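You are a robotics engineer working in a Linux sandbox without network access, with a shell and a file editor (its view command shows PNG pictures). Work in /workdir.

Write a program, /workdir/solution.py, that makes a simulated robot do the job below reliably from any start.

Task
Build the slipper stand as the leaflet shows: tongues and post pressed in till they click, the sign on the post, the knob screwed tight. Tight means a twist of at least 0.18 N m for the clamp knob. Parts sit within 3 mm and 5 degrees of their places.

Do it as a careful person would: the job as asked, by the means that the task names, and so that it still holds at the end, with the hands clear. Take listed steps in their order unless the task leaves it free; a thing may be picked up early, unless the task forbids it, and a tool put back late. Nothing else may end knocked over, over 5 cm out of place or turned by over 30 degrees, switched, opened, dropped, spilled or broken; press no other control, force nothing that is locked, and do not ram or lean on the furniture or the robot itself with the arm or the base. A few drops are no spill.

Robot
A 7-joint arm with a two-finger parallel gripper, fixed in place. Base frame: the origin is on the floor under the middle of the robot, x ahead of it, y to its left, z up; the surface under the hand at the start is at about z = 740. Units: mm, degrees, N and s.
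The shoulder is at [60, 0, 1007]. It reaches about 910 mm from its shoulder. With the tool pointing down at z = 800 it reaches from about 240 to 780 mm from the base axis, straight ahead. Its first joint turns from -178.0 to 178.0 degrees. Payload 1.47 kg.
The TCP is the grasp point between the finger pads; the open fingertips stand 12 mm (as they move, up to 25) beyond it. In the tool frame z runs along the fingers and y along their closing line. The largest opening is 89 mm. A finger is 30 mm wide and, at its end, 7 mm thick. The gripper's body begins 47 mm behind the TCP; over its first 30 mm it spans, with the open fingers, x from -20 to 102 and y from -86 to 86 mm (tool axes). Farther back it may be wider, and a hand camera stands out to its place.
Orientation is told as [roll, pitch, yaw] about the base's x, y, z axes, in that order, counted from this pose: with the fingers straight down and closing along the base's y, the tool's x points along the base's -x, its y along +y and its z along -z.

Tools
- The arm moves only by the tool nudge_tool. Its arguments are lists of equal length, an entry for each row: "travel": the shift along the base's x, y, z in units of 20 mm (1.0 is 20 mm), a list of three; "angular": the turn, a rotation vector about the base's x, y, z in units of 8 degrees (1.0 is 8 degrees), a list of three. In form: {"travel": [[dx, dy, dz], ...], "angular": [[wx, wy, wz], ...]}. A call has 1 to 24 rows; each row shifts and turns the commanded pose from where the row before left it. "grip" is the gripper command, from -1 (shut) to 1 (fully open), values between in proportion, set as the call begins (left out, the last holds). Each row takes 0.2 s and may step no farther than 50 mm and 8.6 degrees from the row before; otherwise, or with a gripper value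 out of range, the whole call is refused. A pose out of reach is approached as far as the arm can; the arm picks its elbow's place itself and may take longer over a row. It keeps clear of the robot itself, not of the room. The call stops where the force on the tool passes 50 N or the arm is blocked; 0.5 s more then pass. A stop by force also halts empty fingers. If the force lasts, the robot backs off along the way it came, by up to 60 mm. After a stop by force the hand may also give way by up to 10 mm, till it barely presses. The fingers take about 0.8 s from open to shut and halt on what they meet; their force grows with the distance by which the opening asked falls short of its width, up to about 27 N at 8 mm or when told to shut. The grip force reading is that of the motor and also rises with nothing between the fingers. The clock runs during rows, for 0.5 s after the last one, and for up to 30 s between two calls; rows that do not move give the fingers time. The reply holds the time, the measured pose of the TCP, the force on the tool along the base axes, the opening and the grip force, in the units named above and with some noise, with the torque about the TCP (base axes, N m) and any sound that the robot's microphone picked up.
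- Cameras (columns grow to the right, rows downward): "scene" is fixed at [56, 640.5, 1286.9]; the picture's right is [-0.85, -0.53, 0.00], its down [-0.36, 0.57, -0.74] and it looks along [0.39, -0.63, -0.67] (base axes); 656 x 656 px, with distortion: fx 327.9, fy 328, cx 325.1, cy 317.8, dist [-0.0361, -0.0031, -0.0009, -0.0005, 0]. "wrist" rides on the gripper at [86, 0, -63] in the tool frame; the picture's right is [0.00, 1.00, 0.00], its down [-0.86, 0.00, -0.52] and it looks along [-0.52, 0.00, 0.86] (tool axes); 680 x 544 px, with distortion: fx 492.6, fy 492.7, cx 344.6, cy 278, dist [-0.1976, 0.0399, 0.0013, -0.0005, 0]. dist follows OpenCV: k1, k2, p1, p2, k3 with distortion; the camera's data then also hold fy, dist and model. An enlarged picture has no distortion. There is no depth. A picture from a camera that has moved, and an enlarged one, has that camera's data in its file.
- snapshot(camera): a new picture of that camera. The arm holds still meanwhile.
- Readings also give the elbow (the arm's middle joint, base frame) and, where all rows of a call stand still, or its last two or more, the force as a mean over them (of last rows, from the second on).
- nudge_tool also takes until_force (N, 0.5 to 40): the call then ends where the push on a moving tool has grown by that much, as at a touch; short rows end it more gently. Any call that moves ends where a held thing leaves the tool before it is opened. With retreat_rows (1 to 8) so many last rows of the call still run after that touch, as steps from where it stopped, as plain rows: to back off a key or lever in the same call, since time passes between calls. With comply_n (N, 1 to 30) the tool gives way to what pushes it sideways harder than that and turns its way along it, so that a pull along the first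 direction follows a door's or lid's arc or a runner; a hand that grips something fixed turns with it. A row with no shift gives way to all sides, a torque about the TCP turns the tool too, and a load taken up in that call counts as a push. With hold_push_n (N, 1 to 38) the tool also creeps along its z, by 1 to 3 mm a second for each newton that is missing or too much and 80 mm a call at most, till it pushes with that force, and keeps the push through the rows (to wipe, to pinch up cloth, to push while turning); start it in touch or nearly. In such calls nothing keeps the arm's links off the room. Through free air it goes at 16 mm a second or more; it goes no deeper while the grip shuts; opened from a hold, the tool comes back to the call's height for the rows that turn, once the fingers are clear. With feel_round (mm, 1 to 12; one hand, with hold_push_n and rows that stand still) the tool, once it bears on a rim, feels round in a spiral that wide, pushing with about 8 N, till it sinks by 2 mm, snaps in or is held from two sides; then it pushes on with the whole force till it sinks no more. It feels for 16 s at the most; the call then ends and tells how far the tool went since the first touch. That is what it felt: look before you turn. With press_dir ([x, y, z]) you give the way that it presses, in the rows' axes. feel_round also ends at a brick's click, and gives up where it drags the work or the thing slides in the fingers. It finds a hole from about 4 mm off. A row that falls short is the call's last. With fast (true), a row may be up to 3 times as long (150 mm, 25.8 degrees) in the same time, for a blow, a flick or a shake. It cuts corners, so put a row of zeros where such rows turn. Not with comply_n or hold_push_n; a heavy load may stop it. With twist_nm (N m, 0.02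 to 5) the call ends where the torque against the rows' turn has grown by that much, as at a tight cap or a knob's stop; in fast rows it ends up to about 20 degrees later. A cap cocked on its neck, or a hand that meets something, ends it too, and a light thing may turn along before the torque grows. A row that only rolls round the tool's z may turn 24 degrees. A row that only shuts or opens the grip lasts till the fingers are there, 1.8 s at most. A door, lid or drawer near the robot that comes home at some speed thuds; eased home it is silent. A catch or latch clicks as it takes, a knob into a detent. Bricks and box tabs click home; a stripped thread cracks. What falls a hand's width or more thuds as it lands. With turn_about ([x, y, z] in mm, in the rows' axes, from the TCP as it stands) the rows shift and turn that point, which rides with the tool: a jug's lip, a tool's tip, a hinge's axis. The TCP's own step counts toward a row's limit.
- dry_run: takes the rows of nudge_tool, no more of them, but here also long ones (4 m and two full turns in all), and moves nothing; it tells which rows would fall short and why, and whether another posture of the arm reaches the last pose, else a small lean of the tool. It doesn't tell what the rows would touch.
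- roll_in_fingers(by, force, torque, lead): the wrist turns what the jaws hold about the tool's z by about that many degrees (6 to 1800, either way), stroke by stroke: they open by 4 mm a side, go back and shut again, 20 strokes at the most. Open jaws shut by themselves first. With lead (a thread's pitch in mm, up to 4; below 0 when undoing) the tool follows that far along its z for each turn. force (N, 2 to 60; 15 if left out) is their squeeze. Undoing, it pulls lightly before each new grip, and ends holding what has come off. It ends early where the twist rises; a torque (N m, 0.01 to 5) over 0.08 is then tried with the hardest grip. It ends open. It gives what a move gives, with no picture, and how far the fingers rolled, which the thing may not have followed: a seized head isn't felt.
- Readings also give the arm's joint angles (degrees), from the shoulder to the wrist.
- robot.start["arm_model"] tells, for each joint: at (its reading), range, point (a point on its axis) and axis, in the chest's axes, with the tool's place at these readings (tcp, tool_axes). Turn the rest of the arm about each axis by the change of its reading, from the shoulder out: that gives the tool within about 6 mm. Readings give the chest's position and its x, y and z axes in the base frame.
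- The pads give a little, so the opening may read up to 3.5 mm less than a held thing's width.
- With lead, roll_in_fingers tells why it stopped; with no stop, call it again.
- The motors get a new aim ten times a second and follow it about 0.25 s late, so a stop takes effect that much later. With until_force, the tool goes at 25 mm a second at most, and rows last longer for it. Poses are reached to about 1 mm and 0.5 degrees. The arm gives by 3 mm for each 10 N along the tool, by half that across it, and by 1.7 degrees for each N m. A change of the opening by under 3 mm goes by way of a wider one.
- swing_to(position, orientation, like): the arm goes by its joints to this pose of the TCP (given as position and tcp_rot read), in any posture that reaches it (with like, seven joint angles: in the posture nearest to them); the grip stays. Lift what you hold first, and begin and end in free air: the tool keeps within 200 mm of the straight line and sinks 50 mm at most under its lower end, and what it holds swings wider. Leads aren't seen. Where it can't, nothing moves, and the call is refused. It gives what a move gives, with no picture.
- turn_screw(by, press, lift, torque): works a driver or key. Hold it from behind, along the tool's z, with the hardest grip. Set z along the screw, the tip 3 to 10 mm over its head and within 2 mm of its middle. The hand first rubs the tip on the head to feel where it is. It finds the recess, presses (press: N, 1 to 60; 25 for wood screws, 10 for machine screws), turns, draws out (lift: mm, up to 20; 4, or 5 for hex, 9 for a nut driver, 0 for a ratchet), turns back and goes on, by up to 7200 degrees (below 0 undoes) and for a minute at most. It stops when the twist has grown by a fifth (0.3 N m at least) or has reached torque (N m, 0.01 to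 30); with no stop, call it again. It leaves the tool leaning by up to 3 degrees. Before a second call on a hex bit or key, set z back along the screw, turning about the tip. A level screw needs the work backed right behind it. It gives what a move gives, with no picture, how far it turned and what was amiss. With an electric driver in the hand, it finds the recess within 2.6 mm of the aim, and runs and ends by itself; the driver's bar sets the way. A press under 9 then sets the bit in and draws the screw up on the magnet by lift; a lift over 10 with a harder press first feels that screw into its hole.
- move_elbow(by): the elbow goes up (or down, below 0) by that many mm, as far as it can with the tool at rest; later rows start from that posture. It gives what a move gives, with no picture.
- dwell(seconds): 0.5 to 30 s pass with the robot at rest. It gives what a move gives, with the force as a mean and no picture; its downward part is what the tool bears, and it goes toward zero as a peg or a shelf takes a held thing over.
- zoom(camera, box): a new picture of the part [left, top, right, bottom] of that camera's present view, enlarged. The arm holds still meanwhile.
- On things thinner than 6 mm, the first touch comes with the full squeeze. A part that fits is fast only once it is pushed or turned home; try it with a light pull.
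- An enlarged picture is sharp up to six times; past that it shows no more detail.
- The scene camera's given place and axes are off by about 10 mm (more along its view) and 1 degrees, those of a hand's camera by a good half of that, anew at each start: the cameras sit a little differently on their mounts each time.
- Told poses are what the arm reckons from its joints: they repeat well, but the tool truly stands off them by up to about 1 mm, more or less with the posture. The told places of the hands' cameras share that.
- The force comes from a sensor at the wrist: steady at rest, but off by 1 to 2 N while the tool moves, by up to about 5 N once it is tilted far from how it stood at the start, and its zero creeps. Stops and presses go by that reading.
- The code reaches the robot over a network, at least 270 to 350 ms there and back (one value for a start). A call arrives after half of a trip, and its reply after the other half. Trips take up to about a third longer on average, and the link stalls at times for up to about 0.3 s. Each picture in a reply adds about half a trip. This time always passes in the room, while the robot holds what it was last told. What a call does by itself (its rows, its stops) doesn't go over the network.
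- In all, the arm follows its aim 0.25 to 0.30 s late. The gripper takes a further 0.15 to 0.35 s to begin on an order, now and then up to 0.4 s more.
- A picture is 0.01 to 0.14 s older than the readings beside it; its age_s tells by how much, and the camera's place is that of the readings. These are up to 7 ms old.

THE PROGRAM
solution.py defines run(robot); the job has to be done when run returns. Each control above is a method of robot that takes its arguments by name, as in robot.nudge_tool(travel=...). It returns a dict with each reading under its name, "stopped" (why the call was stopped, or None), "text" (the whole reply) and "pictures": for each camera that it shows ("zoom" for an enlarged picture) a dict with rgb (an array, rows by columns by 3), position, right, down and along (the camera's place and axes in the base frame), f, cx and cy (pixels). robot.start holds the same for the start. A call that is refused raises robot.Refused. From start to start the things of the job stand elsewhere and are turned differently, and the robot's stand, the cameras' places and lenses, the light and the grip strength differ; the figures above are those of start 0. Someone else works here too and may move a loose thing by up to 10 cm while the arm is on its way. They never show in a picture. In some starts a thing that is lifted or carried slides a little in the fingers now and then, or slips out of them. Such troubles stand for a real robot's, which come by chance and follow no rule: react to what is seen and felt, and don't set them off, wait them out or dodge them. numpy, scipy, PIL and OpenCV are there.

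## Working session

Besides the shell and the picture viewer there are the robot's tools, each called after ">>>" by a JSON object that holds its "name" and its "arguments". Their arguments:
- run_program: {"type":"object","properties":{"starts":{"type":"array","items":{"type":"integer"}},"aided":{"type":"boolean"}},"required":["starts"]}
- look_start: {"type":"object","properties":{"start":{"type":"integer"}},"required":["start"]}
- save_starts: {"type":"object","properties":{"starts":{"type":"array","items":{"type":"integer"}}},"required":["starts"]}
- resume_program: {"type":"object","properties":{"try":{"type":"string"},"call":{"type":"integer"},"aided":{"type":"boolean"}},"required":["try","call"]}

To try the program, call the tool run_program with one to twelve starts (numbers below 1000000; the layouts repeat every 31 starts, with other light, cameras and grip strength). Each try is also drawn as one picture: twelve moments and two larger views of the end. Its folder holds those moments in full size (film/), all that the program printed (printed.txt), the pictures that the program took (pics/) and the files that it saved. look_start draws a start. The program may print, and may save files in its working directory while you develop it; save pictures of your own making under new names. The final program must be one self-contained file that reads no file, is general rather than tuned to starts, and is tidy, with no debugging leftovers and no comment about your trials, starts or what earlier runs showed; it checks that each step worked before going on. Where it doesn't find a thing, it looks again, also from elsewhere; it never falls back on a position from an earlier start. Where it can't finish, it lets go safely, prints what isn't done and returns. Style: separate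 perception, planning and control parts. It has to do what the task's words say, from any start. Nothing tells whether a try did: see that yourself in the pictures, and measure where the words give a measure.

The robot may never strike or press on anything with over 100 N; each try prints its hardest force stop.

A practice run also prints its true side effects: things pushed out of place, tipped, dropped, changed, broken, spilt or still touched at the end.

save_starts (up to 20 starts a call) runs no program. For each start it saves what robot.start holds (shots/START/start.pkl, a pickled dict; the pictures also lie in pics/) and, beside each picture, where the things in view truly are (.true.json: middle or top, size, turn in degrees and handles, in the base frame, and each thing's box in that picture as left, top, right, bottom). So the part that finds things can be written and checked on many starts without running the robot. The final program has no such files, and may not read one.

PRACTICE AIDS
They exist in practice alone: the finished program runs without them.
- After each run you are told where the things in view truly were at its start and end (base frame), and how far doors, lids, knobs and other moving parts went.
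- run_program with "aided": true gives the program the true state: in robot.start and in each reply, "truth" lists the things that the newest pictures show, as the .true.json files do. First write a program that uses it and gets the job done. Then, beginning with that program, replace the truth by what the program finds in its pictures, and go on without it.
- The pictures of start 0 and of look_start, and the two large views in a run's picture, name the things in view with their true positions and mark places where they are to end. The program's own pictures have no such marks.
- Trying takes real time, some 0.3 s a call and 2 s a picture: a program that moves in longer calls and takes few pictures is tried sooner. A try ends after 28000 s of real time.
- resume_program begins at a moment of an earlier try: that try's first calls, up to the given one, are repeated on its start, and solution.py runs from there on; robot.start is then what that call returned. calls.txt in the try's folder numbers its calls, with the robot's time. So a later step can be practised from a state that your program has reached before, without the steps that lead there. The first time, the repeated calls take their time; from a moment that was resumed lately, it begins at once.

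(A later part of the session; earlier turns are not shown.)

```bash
            fits.append(fit_pose(shape, tool @ self.in_hand, [view], IN_HAND, reach=reach, axes=tool[:3, :3],
                                 about=transform(tool, (0, 0, 15))))
            if fits[-1].agreement > 0.75:
                break
        fit = max(fits, key=lambda f: f.agreement)
        if fit.agreement < 0.45:
            raise Setback(f'the {shape.name} is not where it should be in the fingers')
        self.in_hand = inverse(tool) @ fit.pose

    # ---- picking up and putting down

    def pick(self, part, grip):
        arm = self.arm
        if abs(arm.opening - grip.opening) > 3:
            arm.open_to(grip.opening)
        self.travel(shift(z=45) @ grip.on(part.pose))
        view = self.look()
        pose = self.sight(part, view)
        if pose is None:
            raise Setback(f'the {part.shape.name} is no longer where it was')
        part.pose = pose
        self.world.map_table([view])
        goal = grip.on(pose)
        if not (arm.straight(shift(z=30) @ goal, 0.6) and arm.straight(goal, 0.12, until_force=5)):
            arm.step(40 * UP)
            raise Setback(f'the fingers met something on their way to the {part.shape.name}')
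        arm.shut()
        if abs(arm.opening - grip.width) > 4:
            arm.open_to(grip.opening)
            arm.step(45 * UP)
            raise Setback(f'the fingers missed the {part.shape.name}')
        self.held, self.in_hand, part.pose = part, inverse(grip.pose), None
        arm.straight(shift(z=30) @ arm.pose, 0.4)
        self.check_hold()

    def put_down(self, spot, grip):
        arm, part = self.arm, self.held
        self.travel(shift(z=30) @ spot @ grip.pose)
        view = self.look()
        self.feel_out(view)
        self.world.map_table([view], self.load())
        height = transform(arm.pose @ self.in_hand, part.shape.corners)[:, 2].min() - self.world.level
        arm.push(-(height + 1.0) * UP, 3.0, 4.0)
        self.check_hold()
        pose = arm.pose @ self.in_hand
        arm.open_to(grip.width + 16)
        self.held = None
        part.pose = laid_flat(part.shape, pose, self.world.level)
        arm.straight(shift(z=45) @ arm.pose, 0.6)

    def take(self, part, goal):
        """Gets the part into a grip fit for mounting, by way of a free spot if need be."""
        for _ in range(4):
            if part.pose is None:
                raise Setback(f'a {part.shape.name} is not to be seen')
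            ready = part.pose[2, :3] @ part.shape.rests[0][2, :3] > 0.9
            grips = self.planner.rank_grips(part, part.pose, mounting_grips(part.shape), self.arm.joints) if ready else []
            if grips:
                return self.pick(part, grips[0][1])
            plan = self.planner.relay(part, self.arm.joints, goal)
            if plan is None:
                raise Setback(f'there is no way to take the {part.shape.name}')
            self.pick(part, plan[0])
            self.put_down(plan[1], plan[0])
        raise Setback(f'the {part.shape.name} does not come to lie well')

    # ---- mounting

    def check_base(self, view, reach):
        """Refines the base's pose from a view past the held part."""
        others = self.world.things(but=[BASE]) + self.load()
        fit = fit_pose(BASE, self.world.base, [view], (3, 3, 0.3, 0.05, 0.05, 1.5), others, reach)
        if fit.agreement < 0.5:
            raise Setback('the base is no longer where it was')
        self.world.base = fit.pose

    def tool_for(self, seat, offset=(0, 0, 0)):
        """The tool's pose when the held part is at seat, shifted by offset in the seat's axes."""
        return self.world.base @ seat @ shift(*offset) @ inverse(self.in_hand)

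    def best_seat(self, seats, offsets):
        """Of seats that are as good as each other for the job, the one that suits the arm."""
        poses = [self.tool_for(seat, offset) for seat in seats for offset in offsets]
        costs = self.planner.postures(poses, self.planner.obstacles(), hand_skin(self.arm.opening), self.arm.joints)[1]
        costs = costs.reshape(len(seats), -1).max(1)
        if not np.isfinite(costs.min()):
            raise Setback(f'the place of the {self.held.shape.name} is out of reach')
        return seats[costs.argmin()]

    def let_go(self, seat):
        part = self.held
        self.arm.open_to(self.arm.opening + 18)
        self.held, part.seat = None, seat
        self.arm.straight(self.arm.pose @ shift(z=-55), 0.6)

    def plug(self, seat):
        """Presses the held tongue or post into its socket till it clicks."""
        arm, name = self.arm, self.held.shape.name
        stand_off, hover = (0, -50, TENON + 35), (0, 0, TENON + 5)
        seat = self.best_seat([seat, seat @ turn('z', 180)] if self.held.shape is LONG else [seat], [stand_off, (0, 0, 0)])
        self.travel(self.tool_for(seat, stand_off))
        view = self.look()
        self.feel_out(view)
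        self.check_base(view, 6.0)
        for attempt in range(4):
            for _ in range(3):
                arm.settle_at(self.tool_for(seat, hover))
                view = self.look()
                self.feel_out(view)
                self.check_base(view, 2.5)
                distance, angle = gap(arm.pose @ self.in_hand, self.world.base @ seat @ shift(*hover))
                if distance < 1.2 and angle < 1.2:
                    break
            arm.settle_at(self.tool_for(seat, hover))
            clicked = False
            for force in (5.0, 12.0):
                left = arm.pose[2, 3] - self.tool_for(seat)[2, 3]
                arm.push(-(max(left, 0) + 0.3 * force) * UP, force, 2.0)
                clicked = arm.heard('snap', 'click')
                self.check_hold()
                if clicked or arm.pose[2, 3] - self.tool_for(seat)[2, 3] > TENON - 2:
                    break
            if clicked:
                return self.let_go(seat)
            arm.straight(shift(z=self.tool_for(seat, hover)[2, 3] - arm.pose[2, 3]) @ arm.pose, 0.2)
        raise Setback(f'the {name} does not click in')

    def hang_sign(self, seat):
        raise NotImplementedError

    def screw_knob(self, seat):
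        raise NotImplementedError

    def mount(self, shape, seats, how):
        """One part of this shape onto one of these seats."""
        world = self.world
        free = [seat for seat in seats
                if all(part.seat is None or gap(part.seat, seat)[0] > 5 for part in world.parts)]
        loose = [part for part in world.parts if part.shape is shape and part.seat is None]
        part = max(loose, key=lambda p: p.pose is not None)
        seat = free[0] if part.pose is None else min(free, key=lambda s: gap(world.base @ s, part.pose)[0])
        self.take(part, world.base @ seat)
        how(seat)

    def steps(self):
        long_seats = [shift(x, y, -TENON) for x, y in LONG_SOCKETS]
        short_seats = [shift(x, y, -TENON) for x, y in SHORT_SOCKETS]
        return [(LONG, long_seats, self.plug), (LONG, long_seats, self.plug), (POST, [shift(z=-TENON)], self.plug),
                (SHORT, short_seats, self.plug), (SHORT, short_seats, self.plug),
                (SIGN, [shift(z=190)], self.hang_sign), (KNOB, [shift(z=226)], self.screw_knob)]


def laid_flat(shape, pose, level):
    """The resting pose that a part let go at this pose settles into."""
    down = pose[:3, :3] @ nearest_axis(-pose[2, :3])
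    middle = transform(pose, shape.middle)
    pose = twist(np.r_[0, 0, 0, Rotation.align_vectors([-UP], [down])[0].as_rotvec()], middle) @ pose
    return shift(z=level - transform(pose, shape.corners)[:, 2].min()) @ pose
EOF
cat > dev/hooks.py <<'EOF'
import pickle, time as _time, functools
np.set_printoptions(suppress=True, precision=2, linewidth=200)
_B = {}
def _brief(o):
    keep = [l for l in o['text'].split('\n') if not l.startswith(('chest', 'elbow', 'joints allow', 'mean force', 'moment', 'grasp_force'))]
    return ' '.join(keep).replace('position: ', '').replace('tcp_rot: ', '').replace('gripper_width', 'w').replace('joint angles', 'q').replace('; the commanded pose now lies on the row\'s line, as far along as the tool got','').replace('the force on the tool changed by as much as was asked','touch')
class _Spy:
    def __init__(s, r): s._r = r; s.start = r.start; s.Refused = r.Refused; s.n = 0
    def __getattr__(s, name):
        def call(**kw):
            o = getattr(s._r, name)(**kw); s.n += 1
            opts = {k: v for k, v in kw.items() if k not in ('travel', 'angular', 'camera')}
            if name == 'snapshot':
                b = _B.get('b'); print(f'   #{s.n} snap')
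                if b: pickle.dump(dict(pic=o['pictures']['wrist'], pos=o['position'], rot=o['tcp_rot'], w=o['gripper_width'], mount=b.camera.mount, tint=b.camera.table_tint,
                    base=b.world.base, level=b.world.level, things=[(sh.name, p) for sh, p in b.world.things()], held=b.held and b.held.shape.name, in_hand=b.in_hand, truth=o.get('truth')), open(f'v{s.n:03d}.pkl', 'wb'))
            else: print(f'   #{s.n} {name[:5]}{len(kw.get("travel", ()))}', opts or '', _brief(o))
            return o
        return call
_fit_pose = fit_pose
def _trace(cls, name, show=None):
    f = getattr(cls, name)
    @functools.wraps(f)
    def g(self, *a, **k):
        t = _time.process_time(); r = f(self, *a, **k)
        print(f'  {name} {_time.process_time()-t:.1f}s', show(self, r, *a) if show else '')
        return r
    setattr(cls, name, g)
def _p(M): return None if M is None else np.r_[M[:3, 3], Rotation.from_matrix(M[:3, :3]).as_rotvec(degrees=True)].round(2)
def _parts(b, *a): return [(p.shape.name, None if p.pose is None else (transform(p.pose, p.shape.middle).round(1).tolist(), p.pose[2, :3].round().tolist())) for p in b.world.parts if p.seat is None]
_trace(Builder, 'find_parts', _parts)
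_trace(Builder, 'get_bearings', lambda b, r: (_p(b.camera.mount), _p(b.world.base)))
_trace(Planner, 'relay', lambda s, r, *a: r and (_p(r[0].pose), r[0].opening, round(r[0].cost, 2), _p(r[1])))
def fit_pose(shape, guess, views, freedom, others=(), reach=5.0, axes=np.eye(3), about=None):
    import sys
    r = _fit_pose(shape, guess, views, freedom, others, reach, axes, about); who = sys._getframe(1).f_code.co_name
    if who not in ('detect', '<listcomp>', 'calibrate'):
        print(f'  fit {who} {shape.name} d', _p(inverse(guess) @ r.pose), f'seen {r.seen:.2f} agree {r.agreement:.2f}')
    return r
_init = Builder.__init__
def _new_init(self, robot):
    _init(self, _Spy(robot)); _B['b'] = self
Builder.__init__ = _new_init
EOF
cat > dev/run_a.py <<'EOF'
def run(robot):
    b = Builder(robot)
    b.get_bearings()
    pickle.dump(dict(cells=b.world.cells, h=b.world.heights()), open('map.pkl','wb'))
    for step in b.steps()[:5]:
        print('STEP', step[0].name)
        b.mount(*step)
    pickle.dump(dict(mount=b.camera.mount, tint=b.camera.table_tint, cells=b.world.cells, base=b.world.base, level=b.world.level, parts=[(p.pose,p.seat) for p in b.world.parts]), open('state.pkl','wb'))
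EOF
./build.sh dev/hooks.py dev/run_a.py; python3 -c "import solution"
```

```text
(no output)
```

>>> {"name": "run_program", "arguments": {"starts": [6]}}

```text
start 6: the program crashed; ended at 6 s after 2 calls; force stops 0; side effects: none; picture: runs/008_start6/film.png
truly, at the start (base frame, mm): slipper stand base middle [535.0, 26.0, 753.0], turned -180.0 degrees; slipper sign middle [425.0, -123.0, 758.0], turned 160.0 degrees; short tongue middle [640.0, -325.0, 746.0], turned -63.0 degrees; short tongue middle [638.0, 177.0, 746.0], turned -114.0 degrees; long tongue middle [675.0, 285.0, 746.0], turned -87.0 degrees; long tongue middle [650.0, -203.0, 746.0], turned -96.0 degrees; stand post middle [705.0, -22.0, 749.0], turned 178.0 degrees; clamp knob middle [523.0, 259.0, 754.0], turned -93.0 degrees; slipper stand leaflet middle [887.0, -299.0, 873.0], turned -91.0 degrees
truly, at the end (base frame, mm): slipper stand base middle [535.0, 26.0, 753.0], turned -180.0 degrees; slipper sign middle [425.0, -123.0, 758.0], turned 160.0 degrees; short tongue middle [640.0, -325.0, 746.0], turned -63.0 degrees; short tongue middle [638.0, 177.0, 746.0], turned -114.0 degrees; long tongue middle [675.0, 285.0, 746.0], turned -87.0 degrees; long tongue middle [650.0, -203.0, 746.0], turned -96.0 degrees; stand post middle [705.0, -22.0, 749.0], turned 178.0 degrees; clamp knob middle [523.0, 259.0, 754.0], turned -93.0 degrees
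   #1 nudge23  t: 5.4 [381.5, -238.5, 1124.9] [0.0, 35.8, 147.9] force: [0.6, -0.6, -0.4] w: 88.8 q: [-3.4, -47.1, -25.1, 140.0, -28.0, 49.8, 16.9]
   #2 snap
Traceback (most recent call last):
  File "solution.py", line 1443, in run
    b.get_bearings()
    ~~~~~~~~~~~~~~^^
  File "solution.py", line 1420, in g
    t = _time.process_time(); r = f(self, *a, **k)
                                  ~^^^^^^^^^^^^^^^
  File "solution.py", line 1179, in get_bearings
    views = self.first_survey()
  File "solution.py", line 1172, in first_survey
    shots.append((self.arm.picture(), self.arm.pose, self.arm.opening))
                  ~~~~~~~~~~~~~~~~^^
  File "solution.py", line 1021, in picture
    self.reading = self.robot.snapshot(camera='wrist')
                   ~~~~~~~~~~~~~~~~~~~^^^^^^^^^^^^^^^^
  File "solution.py", line 1410, in call
    if b: pickle.dump(dict(pic=o['pictures']['wrist'], pos=o['position'], rot=o['tcp_rot'], w=o['gripper_width'], mount=b.camera.mount, tint=b.camera.table_tint,
                                                           ~^^^^^^^^^^^^
KeyError: 'position'
```

```bash
cd /workdir; ls; wc -l src/*.py dev/*.py; cat build.sh
```

```text
build.sh
dev
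pics
runs
shots
solution.py
src
start0
  213 src/10_models.py
  362 src/20_perception.py
   83 src/30_world.py
  317 src/40_planning.py
  112 src/50_control.py
  296 src/60_job.py
   47 dev/cal0.py
   24 dev/cam0.py
   22 dev/col.py
   48 dev/exp_common.py
   25 dev/feas.py
   43 dev/hooks.py
   40 dev/kin.py
   34 dev/lib0.py
   24 dev/meas.py
    8 dev/run_a.py
   18 dev/run_exp1.py
   18 dev/t_detect.py
   12 dev/tile.py
   19 dev/viz.py
 1765 total
#!/bin/bash
cd /workdir; python3 - "$@" <<'PY'
import glob,sys
parts=[open(f).read().strip('\n') for f in sorted(glob.glob('src/*.py'))+sys.argv[1:]]
open('solution.py','w').write('\n\n\n'.join(parts)+'\n')
PY
```

```bash
cd /workdir; cat src/10_models.py
```

```text
"""Builds the slipper stand: long tongues, post, short tongues, sign, clamp knob.

Perception  finds the parts by colour in the hand camera's pictures and fits their outlines.
Planning    chooses grips, spots for regripping and clear paths over a height map of the table.
Control     moves the arm and the fingers.
The job     takes the leaflet's steps in order and checks each one.

Units are mm, degrees and N. A pose is a 4 x 4 matrix in the robot's base frame.
"""
import itertools

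import cv2
import numpy as np
from scipy.spatial import ConvexHull
from scipy.spatial.transform import Rotation, Slerp


# ======================================================================================
# Geometry and the shapes of the kit
# ======================================================================================

UP = np.array([0.0, 0.0, 1.0])
TABLE, NEUTRAL, WOOD, PINK, BLUE, RED, OTHER, DARK = range(8)


def make_pose(axes=np.eye(3), origin=(0, 0, 0)):
    pose = np.eye(4)
    pose[:3, :3], pose[:3, 3] = axes, origin
    return pose


def shift(x=0.0, y=0.0, z=0.0):
    return make_pose(origin=(x, y, z))


def turn(axis, angle):
    return make_pose(Rotation.from_euler(axis, angle, degrees=True).as_matrix())


def twist(step, about=np.zeros(3)):
    """The motion that turns by step[3:] (radians) about a point, then shifts by step[:3]."""
    axes = Rotation.from_rotvec(step[3:]).as_matrix()
    return make_pose(axes, about - axes @ about + step[:3])


def inverse(pose):
    return make_pose(pose[:3, :3].T, -pose[:3, :3].T @ pose[:3, 3])


def transform(pose, points):
    return np.asarray(points, float) @ pose[:3, :3].T + pose[:3, 3]


def unit(vectors):
    return vectors / (np.linalg.norm(vectors, axis=-1, keepdims=True) + 1e-12)


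def bearing(vector):
    return np.degrees(np.arctan2(vector[1], vector[0]))


def gap(one, other, point=(0, 0, 0)):
    """How far a point moves, and by what angle, from one pose to another."""
    angle = Rotation.from_matrix(one[:3, :3].T @ other[:3, :3]).magnitude()
    return np.linalg.norm(transform(one, point) - transform(other, point)), np.degrees(angle)


def box(x, y, z):
    """Corners of a box; a side is given as its two ends or as a size centred on zero."""
    sides = [side if np.ndim(side) else (-side / 2, side / 2) for side in (x, y, z)]
    return np.array(list(itertools.product(*sides)), float)


def prism(radius, z, sides):
    angles = (np.arange(sides) + 0.5) * 2 * np.pi / sides
    return np.array([[radius * np.cos(a), radius * np.sin(a), h] for a in angles for h in z])


def spread(start, end, spacing):
    """Evenly spaced points along a line, clear of its ends."""
    count = max(1, int(np.linalg.norm(end - start) / spacing))
    return start + np.outer((np.arange(count) + 0.5) / count, end - start)


class Solid:
    """A convex piece with points along its edges and the two face normals at each."""

    def __init__(self, corners, paints=(), bevel=0.0, spacing=3.0):
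        self.corners, self.paints, self.bevel = corners, paints, bevel
        hull = ConvexHull(corners)
        self.planes = np.unique(hull.equations.round(6), axis=0)
        rows = []
        for face, neighbours in enumerate(hull.neighbors):
            for other in neighbours[neighbours > face]:
                normals = hull.equations[[face, other], :3]
                if normals[0] @ normals[1] < 0.9999:
                    start, end = corners[np.intersect1d(hull.simplices[face], hull.simplices[other])]
                    rows += [[point, unit(end - start), *normals] for point in spread(start, end, spacing)]
        self.edges = np.array(rows)

    def outline(self, eye):
        """Points of the silhouette as seen from eye, with their outward normals."""
        point, along, left, right = self.edges.transpose(1, 0, 2)
        sight = eye - point
        keep = (sight * left).sum(1) * (sight * right).sum(1) < 0
        corner = ((left + right) / (1 + (left * right).sum(1))[:, None])[keep]
        out = unit(np.cross(along[keep], sight[keep]))
        jut = (out * corner).sum(1, keepdims=True)
        out = out * np.sign(jut)
        return point[keep] - self.bevel * (np.abs(jut) - 1) * out, along[keep], out

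    def hides(self, eye, points, margin):
        """Which points lie behind or inside this piece, grown by margin."""
        at_eye = self.planes[:, :3] @ eye + self.planes[:, 3] - margin
        slope = (points - eye) @ self.planes[:, :3].T
        crossing = -at_eye / np.where(np.abs(slope) < 1e-9, 1e-9, slope)
        enters = np.where(slope < 0, crossing, 0).max(1)
        leaves = np.where(slope >= 0, crossing, 1).min(1)
        return enters < np.minimum(leaves, 1)


class Mark:
    """A rectangle on a face that looks along +z or +-y: a socket's mouth or a label."""

    def __init__(self, centre, size, normal, paints):
        self.paints, self.normal = paints, np.array(normal, float)
        first = np.array([1.0, 0.0, 0.0])
        second = np.cross(self.normal, first)
        self.corners = np.array([np.add(centre, a * first * size[0] / 2 + b * second * size[1] / 2)
                                 for a, b in ((-1, -1), (1, -1), (1, 1), (-1, 1))])
        rows = []
        for start, end in zip(self.corners, np.roll(self.corners, -1, axis=0)):
            along = unit(end - start)
            rows += [[point, along, np.cross(along, self.normal)]
                     for point in spread(start + along, end - along, 2.0 if max(size) < 50 else 4.0)]
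        self.edges = np.array(rows)

    def outline(self, eye):
        sight = unit(eye - self.corners.mean(0))
        return self.edges[:len(self.edges) if sight @ self.normal > 0.2 else 0].transpose(1, 0, 2)


class Shape:
    """A part. Its x runs across it and its z points up once it is mounted."""

    def __init__(self, name, solids, marks=(), rests=()):
        self.name, self.solids, self.marks = name, solids, marks
        self.paints = solids[0].paints
        self.corners = np.vstack([solid.corners for solid in solids])
        self.size = np.ptp(self.corners, axis=0)
        self.middle = self.corners.min(0) + self.size / 2
        self.skin = np.vstack([self.corners] + [solid.edges[::3, 0] for solid in solids])
        self.rests = rests


def tongue_shape(name, paint, length, width, tenon):
    radius, foot = width / 2, tenon / 2 + 4
    half = [(foot, TENON), (radius, TENON + 0.55 * (length - TENON))]
    half += [(radius * np.cos(a), length - radius + radius * np.sin(a)) for a in np.radians(range(0, 91, 15))]
    blade = np.unique(np.round([[side * x, y, z] for x, z in half for side in (-1, 1) for y in (-6, 6)], 6), axis=0)
    solids = [Solid(blade, (paint,), 1.2), Solid(box(tenon, 12, (0, TENON)), (WOOD,), 0.3, 2.0)]
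    return Shape(name, solids, rests=(FLAT, ON_EDGE))


TENON = 16.0
UPRIGHT, INVERTED, FLAT = np.eye(4), turn('x', 180), turn('x', -90)
ON_EDGE = turn('y', 90)

LONG_SOCKETS = [(-66.0, 42.0), (66.0, 42.0)]
SHORT_SOCKETS = [(-66.0, -42.0), (66.0, -42.0)]
BASE = Shape('base', [Solid(box(240, 150, (-26, 0)), (WOOD, PINK), 1.2, 5.0)], rests=(UPRIGHT,), marks=[
    Mark((0, -64, 0), (200, 14), UP, (PINK,)),
    Mark((0, 0, -0.5), (18.8, 12.8), UP, (DARK,)),
    *[Mark((x, y, -0.5), (30.8, 12.8), UP, (DARK,)) for x, y in LONG_SOCKETS],
    *[Mark((x, y, -0.5), (20.8, 12.8), UP, (DARK,)) for x, y in SHORT_SOCKETS]])
LONG = tongue_shape('long tongue', BLUE, 181.0, 52.0, 30.0)
SHORT = tongue_shape('short tongue', PINK, 131.0, 44.0, 20.0)
POST = Shape('post', rests=(FLAT, ON_EDGE), solids=[
    Solid(box(24, 18, (TENON, 206)), (WOOD,), 1.2),
    Solid(box(18, 12, (0, TENON)), (WOOD,), 0.3, 2.0),
    Solid(box(14, 10, (206, 239)), (WOOD,), 0.3, 2.0),
    Solid(prism(2.9, (239, 253), 12))])
SIGN = Shape('sign', [Solid(box(110, 24, (0, 36)), (NEUTRAL, RED, PINK), 1.0)], rests=(UPRIGHT, FLAT, ON_EDGE), marks=[
    Mark((0, 0, 35.5), (15, 11), UP, (DARK,)), Mark((0, 0, 0.5), (15, 11), -UP, (DARK,))])
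KNOB = Shape('knob', rests=(UPRIGHT, INVERTED, FLAT), solids=[
    Solid(prism(15.5, (14, 28), 12), (DARK,), 1.2, 2.0), Solid(prism(11.0, (0, 14), 24), (DARK,), 0.5, 2.0)])


# ======================================================================================
# The hand
# ======================================================================================

FULL_OPENING = 88.8
CAMERA_IN_TOOL = make_pose(np.column_stack([[0, 1, 0], [-0.8557, 0, -0.5175], [-0.5175, 0, 0.8557]]), (86, 0, -63))


def fingertip(opening):
    """How far the fingertips stand beyond the TCP: they swing out as they shut."""
    return np.sqrt(55.0 ** 2 - (opening / 2 - 9) ** 2) - 29.9


def finger_boxes(opening):
    """Both fingers, from tip to knuckle, as boxes in the tool frame."""
    steps = [(30, 0, 7, 0, 16), (30, 0, 14, 16, 36), (28, -1, 23, 36, 52), (16, 5, 34, 48, 62), (14, 10, 43, 60, 92)]
    tip, half = fingertip(opening), opening / 2
    return [box(width, (side * (half + inner), side * (half + outer)), (tip - high, tip - low))
            for side in (-1, 1) for width, inner, outer, low, high in steps]


def palm_boxes():
    """The gripper's body, the box on its back and the camera with its bracket."""
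    return [box(44, 100, (-75, -47)), box(60, 108, (-110, -75)), box(78, 108, (-155, -110)),
            box((-60, -30), 42, (-130, -78)), box((72, 112), 32, (-92, -52)), box((35, 85), 14, (-128, -82))]
```

```bash
cd /workdir; cat src/20_perception.py
```

```text
# ======================================================================================
# Perception
# ======================================================================================

# Each paint as (log red/green, log blue/green), counted from the table's own colour.
TINTS = [(TABLE, (0.0, 0.0)), (NEUTRAL, (0.18, 0.03)), (WOOD, (0.39, -0.31)), (WOOD, (0.55, -0.5)),
         (PINK, (0.84, 0.3)), (PINK, (0.55, 0.2)), (BLUE, (-0.33, 0.45)), (BLUE, (-0.5, 0.5)),
         (RED, (1.35, 0.05)), (RED, (0.8, -0.05)), (OTHER, (0.05, 0.28)), (OTHER, (-0.35, 0.95)),
         (OTHER, (0.9, -0.9)), (OTHER, (0.3, -1.0)), (OTHER, (-0.7, -0.3))]

# How far a fit may stray, in mm along and degrees about the axes that it is given.
ON_TABLE = (10, 10, 0.05, 0.02, 0.02, 10)
FREELY = (10, 10, 10, 10, 10, 10)
IN_HAND = (5, 0.5, 5, 1.5, 6, 1.5)


def tint_of(image):
    smooth = cv2.GaussianBlur(image, (0, 0), 1.2) + 2
    return np.log(smooth[..., [0, 2]] / smooth[..., 1:2]), smooth.mean(2)


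def sample(image, at, how=cv2.INTER_LINEAR):
    at = at.astype(np.float32)
    return cv2.remap(image, at[..., 0], at[..., 1], how)


def disc(radius):
    size = 2 * int(round(radius)) + 1
    return cv2.getStructuringElement(cv2.MORPH_ELLIPSE, (size, size))


class Camera:
    """What is learnt about the hand camera in this run: its true seat and the table's colour."""

    def __init__(self):
        self.mount = np.eye(4)
        self.table_tint = None

    def learn_colours(self, pictures):
        tints = np.vstack([tint_of(p['rgb'].astype(np.float32))[0][::3, ::3].reshape(-1, 2) for p in pictures])
        counts, reds, blues = np.histogram2d(*tints.T, bins=80, range=[[-0.8, 0.8]] * 2)
        red, blue = np.unravel_index(cv2.GaussianBlur(counts, (0, 0), 1).argmax(), counts.shape)
        near = np.linalg.norm(tints - (reds[red] + 0.01, blues[blue] + 0.01), axis=1) < 0.08
        self.table_tint = np.median(tints[near], axis=0).astype(np.float32)


class View:
    """A picture without its distortion, each pixel labelled with its paint."""

    def __init__(self, camera, picture, tool, opening):
        self.camera, self.tool, self.opening = camera, tool, opening
        axes = np.column_stack([picture['right'], picture['down'], picture['along']])
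        self.told = make_pose(Rotation.from_matrix(axes).as_matrix(), picture['position'])
        self.focal = picture['f']
        self._undistort(picture)
        self._label()
        self.mask_fingers()

    def mask_fingers(self):
        fingers = self.mask([transform(self.tool, corners) for corners in finger_boxes(self.opening)])
        margin = 45 if np.allclose(self.camera.mount, np.eye(4)) else 7
        self.usable = self.inside & (cv2.dilate(fingers.astype(np.uint8), disc(margin)) == 0)

    def _undistort(self, picture):
        height, width = picture['rgb'].shape[:2]
        lens = np.array([[picture['f'], 0, picture['cx']], [0, picture.get('fy', picture['f']), picture['cy']], [0, 0, 1]])
        self.centre = np.array([picture['cx'] + 70, picture['cy'] + 50])
        ideal = np.array([[self.focal, 0, self.centre[0]], [0, self.focal, self.centre[1]], [0, 0, 1]])
        dist = np.array(picture.get('dist', np.zeros(5)), float)
        x, y = cv2.initUndistortRectifyMap(lens, dist, None, ideal, (width + 140, height + 100), cv2.CV_32FC1)
        self.image = cv2.remap(picture['rgb'], x, y, cv2.INTER_CUBIC, borderMode=cv2.BORDER_REPLICATE).astype(np.float32)
        self.inside = (x > 2) & (x < width - 3) & (y > 2) & (y < height - 3)

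    def _label(self):
        tint, light = tint_of(self.image)
        tint -= self.camera.table_tint
        distances = np.array([(tint[..., 0] - a) ** 2 + (tint[..., 1] - b) ** 2 for _, (a, b) in TINTS])
        self.labels = np.array([paint for paint, _ in TINTS], np.uint8)[distances.argmin(0)]
        table = light[(self.labels == TABLE) & self.inside]
        self.level = np.percentile(table if len(table) > 5000 else light[self.inside], 60)
        limit = np.array([0.33, 0.48, 0.38, 0.25, 0.2, 0.15, 0.4])[self.labels]
        self.labels[light < limit * self.level] = DARK

    @property
    def pose(self):
        return self.told @ self.camera.mount

    @property
    def eye(self):
        return self.pose[:3, 3]

    def project(self, points):
        """Pixels of points, and their depths."""
        seen = transform(inverse(self.pose), points)
        depth = np.maximum(seen[..., 2], 1.0)
        return self.focal * seen[..., :2] / depth[..., None] + self.centre, depth

    def on_level(self, pixels, z):
        rays = np.column_stack([(pixels - self.centre) / self.focal, np.ones(len(pixels))]) @ self.pose[:3, :3].T
        return self.eye + rays * ((z - self.eye[2]) / np.minimum(rays[:, 2], -0.05))[:, None]

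    def shows(self, points):
        pixels, depth = self.project(points)
        return (sample(self.usable.view(np.uint8), pixels[None], cv2.INTER_NEAREST)[0] > 0) & (depth > 20)

    def mask(self, hulls):
        """The pixels covered by convex bodies, each given by its corners."""
        canvas = np.zeros(self.labels.shape, np.uint8)
        for corners in hulls:
            pixels, depth = self.project(corners)
            if (depth > 10).sum() > 2:
                outline = cv2.convexHull((np.clip(pixels[depth > 10], -2e4, 2e4) * 8).astype(np.int32))
                cv2.fillConvexPoly(canvas, outline, 1, shift=3)
        return canvas > 0

    def cover(self, things, margin=0):
        """The pixels covered by (shape, pose) pairs, grown by margin pixels."""
        mask = self.mask([transform(pose, solid.corners) for shape, pose in things for solid in shape.solids])
        return cv2.dilate(mask.astype(np.uint8), disc(margin)) > 0


class Edges:
    """A shape's visible outline in one view, matched to the nearest likely edges of the picture."""

    def __init__(self, view, shape, pose, others, reach):
        self.view = view
        self._visible_outline(shape, pose, others)
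        if len(self.points):
            self._search(reach)
        else:
            self.offset = self.scale = self.found = np.zeros(0)

    def _visible_outline(self, shape, pose, others):
        eye = transform(inverse(pose), self.view.eye)
        rows, paints, self.total = [], [], 0
        for piece in [*shape.solids, *shape.marks]:
            if not piece.paints:
                continue
            point, along, out = piece.outline(eye)
            keep = np.ones(len(point), bool)
            if piece in shape.solids:
                for solid in shape.solids:
                    if solid is not piece:
                        keep &= ~solid.hides(eye, point + 0.5 * out, 0.3)
            self.total += keep.sum()
            rows.append(np.stack([point, point + along, point + out], axis=1)[keep])
            paints.append(np.tile(np.isin(np.arange(8), piece.paints), (keep.sum(), 1)))
        rows, paints = transform(pose, np.vstack(rows)), np.vstack(paints)
        keep = self.view.shows(rows[:, 0]) if len(rows) else np.zeros(0, bool)
        for other, place in others:
            back = inverse(place)
            for solid in other.solids:
                keep &= ~solid.hides(transform(back, self.view.eye), transform(back, rows[:, 0]), 1.5)
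        pixels, depth = self.view.project(rows[keep])
        self.points, self.paints, self.pixels = rows[keep, 0], paints[keep], pixels[:, 0]
        self.scale = self.view.focal / depth[:, 0]
        self.tangent = unit(pixels[:, 1] - pixels[:, 0])
        normal = self.tangent[:, ::-1] * (1, -1)
        self.normal = normal * np.sign(((pixels[:, 2] - pixels[:, 0]) * normal).sum(1, keepdims=True))

    def _search(self, reach):
        """Along each normal, the sharpest step that has the piece's paint on its inner side."""
        limit = np.maximum(reach * self.scale, 2.0)
        half = int(2 * min(limit.max(), 70)) + 7
        steps = np.arange(-half, half + 1) / 2
        line = self.pixels[:, None] + self.normal[:, None] * steps[:, None]
        colour = sum(sample(self.view.image, line + self.tangent[:, None] * side) for side in (-2, -1, 0, 1, 2)) / 5
        contrast = np.linalg.norm(colour[:, 8:-4] - colour[:, 4:-8], axis=2) / self.view.level
        rows = np.arange(len(line))
        painted = self.paints[rows[:, None], sample(self.view.labels, line, cv2.INTER_NEAREST)].astype(float)
        usable = sample(self.view.usable.view(np.uint8), line, cv2.INTER_NEAREST) > 0
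        inside, outside = (painted[:, :-12] + painted[:, 2:-10]) / 2, (painted[:, 12:] + painted[:, 10:-2]) / 2
        steps = steps[6:-6]
        merit = np.sqrt(contrast) * (0.2 + inside * (1 - 0.7 * outside)) * np.exp(-0.5 * (steps / limit[:, None]) ** 2)
        peak = (contrast[:, 1:-1] >= contrast[:, 2:]) & (contrast[:, 1:-1] > contrast[:, :-2])
        merit = (merit * usable[:, 6:-6] * (np.abs(steps) <= limit[:, None]))[:, 1:-1] * peak
        best = merit.argmax(1) + 1
        before, top, after = (contrast[rows, best + k] for k in (-1, 0, 1))
        self.offset = steps[best] + 0.25 * np.clip((after - before) / (2 * top - before - after + 1e-9), -1, 1)
        self.found = (merit.max(1) > 0) * np.clip((top - 0.04) / 0.08, 0, 1)

    def gradient(self):
        """How each offset answers to a shift of its point in the base frame."""
        slant = (self.normal * (self.pixels - self.view.centre)).sum(1, keepdims=True) / self.view.focal
        return np.hstack([self.normal, -slant]) * self.scale[:, None] @ self.view.pose[:3, :3].T

    def jacobian(self, about):
        gradient = self.gradient()
        return np.hstack([gradient, np.cross(self.points - about, gradient)])

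    def weights(self, reach):
        """Robust weights, eased because neighbouring points share their errors."""
        width = np.maximum(0.35 * reach * self.scale, 0.7)
        return self.found / (1 + (self.offset / width) ** 2) ** 2 / (0.25 + (0.25 * self.scale) ** 2) / 6

    def agreeing(self):
        return ((np.abs(self.offset) < np.maximum(0.7 * self.scale, 1.2)) * self.found).sum()


class Fit:
    """A pose with how well the pictures bear it out."""

    def __init__(self, pose, edges):
        self.pose = pose
        count = sum(len(e.points) for e in edges)
        self.seen = count / max(1, sum(e.total for e in edges))
        self.agreement = sum(e.agreeing() for e in edges) / max(count, 12)


def stiffness(freedom, axes):
    both = np.kron(np.eye(2), axes)
    return both @ np.diag(np.r_[freedom[:3], np.radians(freedom[3:])] ** -2.0) @ both.T


def narrowing(reach):
    """Search ranges that shrink from reach down to a millimetre."""
    return np.geomspace(reach, 1.0, 3 + int(2 * np.log2(reach)))


def fit_pose(shape, guess, views, freedom, others=(), reach=5.0, axes=np.eye(3), about=None):
    """Moves a shape from its guessed pose till its outline lies on the edges in the views."""
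    about = transform(guess, shape.middle) if about is None else about
    prior, step = stiffness(freedom, axes), np.zeros(6)
    for span in narrowing(reach):
        system, target = prior.copy(), -prior @ step
        for view in views:
            edges = Edges(view, shape, twist(step, about) @ guess, others, span)
            if len(edges.points):
                jacobian = edges.jacobian(about + step[:3])
                weighted = jacobian.T * edges.weights(span)
                system += weighted @ jacobian
                target += weighted @ edges.offset
        step += np.linalg.solve(system, target)
    pose = twist(step, about) @ guess
    return Fit(pose, [Edges(view, shape, pose, others, 1.5) for view in views])


def calibrate(camera, base, views):
    """Finds the camera's seat on the hand together with the base's pose, from views all round."""
    poses = [fit_pose(BASE, base, [view], (10, 10, 6, 0.5, 0.5, 3), reach=12.0).pose for view in views]
    prior = np.zeros((12, 12))
    prior[:6, :6] = stiffness((20, 20, 3, 0.02, 0.02, 20), np.eye(3))
    prior[6:, 6:] = stiffness((6, 6, 6, 1, 1, 1), np.eye(3))
    in_camera = [inverse(view.pose) @ pose for view, pose in zip(views, poses)]
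    step, about = np.zeros(12), base[:3, 3]
    for round_, span in enumerate([3.0, 3.0, 2.0, 1.5, 1.0, 1.0]):
        system, target = prior.copy(), -prior @ step
        pose = twist(step[:6], about) @ base
        for view, seen in zip(views, in_camera):
            matched = view.pose @ seen if round_ < 2 else pose
            edges = Edges(view, BASE, matched, (), span)
            if not len(edges.points):
                continue
            drift = transform(pose @ inverse(matched), edges.points) - edges.points
            on_camera = -edges.jacobian(view.eye) @ np.kron(np.eye(2), view.pose[:3, :3])
            jacobian = np.hstack([edges.jacobian(about), on_camera])
            weighted = jacobian.T * edges.weights(span)
            system += weighted @ jacobian
            target += weighted @ (edges.offset - (edges.gradient() * drift).sum(1))
        step += np.linalg.solve(system, target)
        camera.mount = twist(step[6:])
    for view in views:
        view.mask_fingers()
    pose = twist(step[:6], about) @ base
    return Fit(pose, [Edges(view, BASE, pose, (), 1.5) for view in views])


def overlap(view, shape, pose, others):
    """How well a shape matches the patch of its paint that it lies on: 1 is perfect."""
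    free = view.usable & ~view.cover(others, 2)
    body = view.cover([(shape, pose)])
    painted = np.zeros_like(body)
    for solid in shape.solids:
        painted |= view.mask([transform(pose, solid.corners)]) & np.isin(view.labels, solid.paints or range(1, 8))
    for mark in shape.marks:
        painted |= view.mask([transform(pose, mark.corners)]) & (view.labels != TABLE)
    scale = view.focal / np.linalg.norm(transform(pose, shape.middle) - view.eye)
    rim = (cv2.distanceTransform((~body).astype(np.uint8), cv2.DIST_L2, 3) < 6 * scale) & ~body
    spill = rim & np.isin(view.labels, shape.paints)
    score = (painted & free).sum() / max(1, ((body | spill) & free).sum())
    if shape is BASE:
        strip = view.mask([transform(pose, shape.marks[0].corners)]) & free
        score *= min(1.0, 2 * (view.labels[strip] == PINK).sum() / max(1, strip.sum()))
    return score


def patches(view, paints, others, z):
    """Patches of these paints outside the known things, each as points on the level z and an area."""
    mask = (np.isin(view.labels, paints) & view.usable & ~view.cover(others, 3)).astype(np.uint8)
    mask = cv2.morphologyEx(cv2.morphologyEx(mask, cv2.MORPH_OPEN, disc(1)), cv2.MORPH_CLOSE, disc(2))
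    mask = cv2.morphologyEx(mask, cv2.MORPH_OPEN, disc(3))
    for contour in cv2.findContours(mask, cv2.RETR_EXTERNAL, cv2.CHAIN_APPROX_NONE)[0]:
        if len(contour) > 30:
            yield contour[:, 0].astype(float), view.on_level(contour[:, 0].astype(float), z)


def resting(shape, rest, level):
    """The shape in one of its resting poses, its middle over the origin and its length along x."""
    spans = np.ptp(transform(rest, shape.corners), axis=0)
    pose = turn('z', 90 if spans[1] > spans[0] + 5 or (shape is KNOB and rest is FLAT) else 0) @ rest
    middle = transform(pose, shape.middle)
    return shift(-middle[0], -middle[1], level - transform(pose, shape.corners)[:, 2].min()) @ pose


def footprint(points):
    """Centre, length, width and bearing of the least rectangle round some points."""
    centre, (length, width), angle = cv2.minAreaRect(points[:, :2].astype(np.float32))
    return (np.array(centre), length, width, angle) if length >= width else (np.array(centre), width, length, angle + 90)


def base_guesses(view, others, level):
    """Poses for the base, from pink strips of about the right size."""
    for _, points in patches(view, (PINK,), others, level + BASE.size[2]):
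        centre, length, width, angle = footprint(points)
        if 160 < length < 240 and width < 30:
            for flip in (0, 180):
                yield shift(*centre, level + BASE.size[2]) @ turn('z', angle + flip) @ shift(y=64)


def part_guesses(view, shape, others, level):
    """Poses for a part, from patches that look about as large as it would there."""
    for pixels, _ in patches(view, shape.paints, others, level):
        for rest in shape.rests:
            lying = resting(shape, rest, level)
            z = transform(lying, shape.middle)[2]
            centre, length, width, angle = footprint(view.on_level(pixels, z))
            if length > 1.5 * shape.size.max() + 30 or np.hypot(*centre) > 1100:
                continue
            flips = (0, 180) if shape is not KNOB else (0, 15) if rest is not FLAT else range(0, 360, 45)
            for flip in flips:
                pose = shift(*centre) @ turn('z', angle + flip) @ lying
                painted = np.vstack([s.corners for s in shape.solids if s.paints == shape.paints])
                model = footprint(view.on_level(view.project(transform(pose, painted))[0], z))
                if 0.75 < length / model[1] < 1.25 and 0.6 < width / model[2] < 1.5:
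                    yield shift(*(centre - model[0])) @ pose


def rate(fit, shape, view, others):
    """Scores a fit by its edges and its paint; a doubtful one gets zero."""
    fit.score = 0.0
    if fit.seen > 0.55 and fit.agreement > 0.5:
        fit.overlap = overlap(view, shape, fit.pose, others)
        whole = view.shows(transform(fit.pose, shape.corners)).all() or shape is BASE
        if fit.overlap > (0.6 if shape is KNOB else 0.72) and whole:
            fit.score = fit.overlap + 0.5 * fit.agreement + 0.3 * fit.seen
    return fit


def detect(view, shape, others, level, freedom=ON_TABLE):
    """All places where the view shows this shape resting on the given level, the surest first."""
    guesses = base_guesses(view, others, level) if shape is BASE else part_guesses(view, shape, others, level)
    fits = [rate(fit_pose(shape, guess, [view], freedom, others, reach=7.0), shape, view, others) for guess in guesses]
    return distinct(shape, [fit for fit in fits if fit.score])


def distinct(shape, fits):
    """The best of the fits at each place."""
    kept = []
    for fit in sorted(fits, key=lambda f: -f.score):
        if all(gap(fit.pose, other.pose, shape.middle)[0] > 35 for other in kept):
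            kept.append(fit)
    return kept
```

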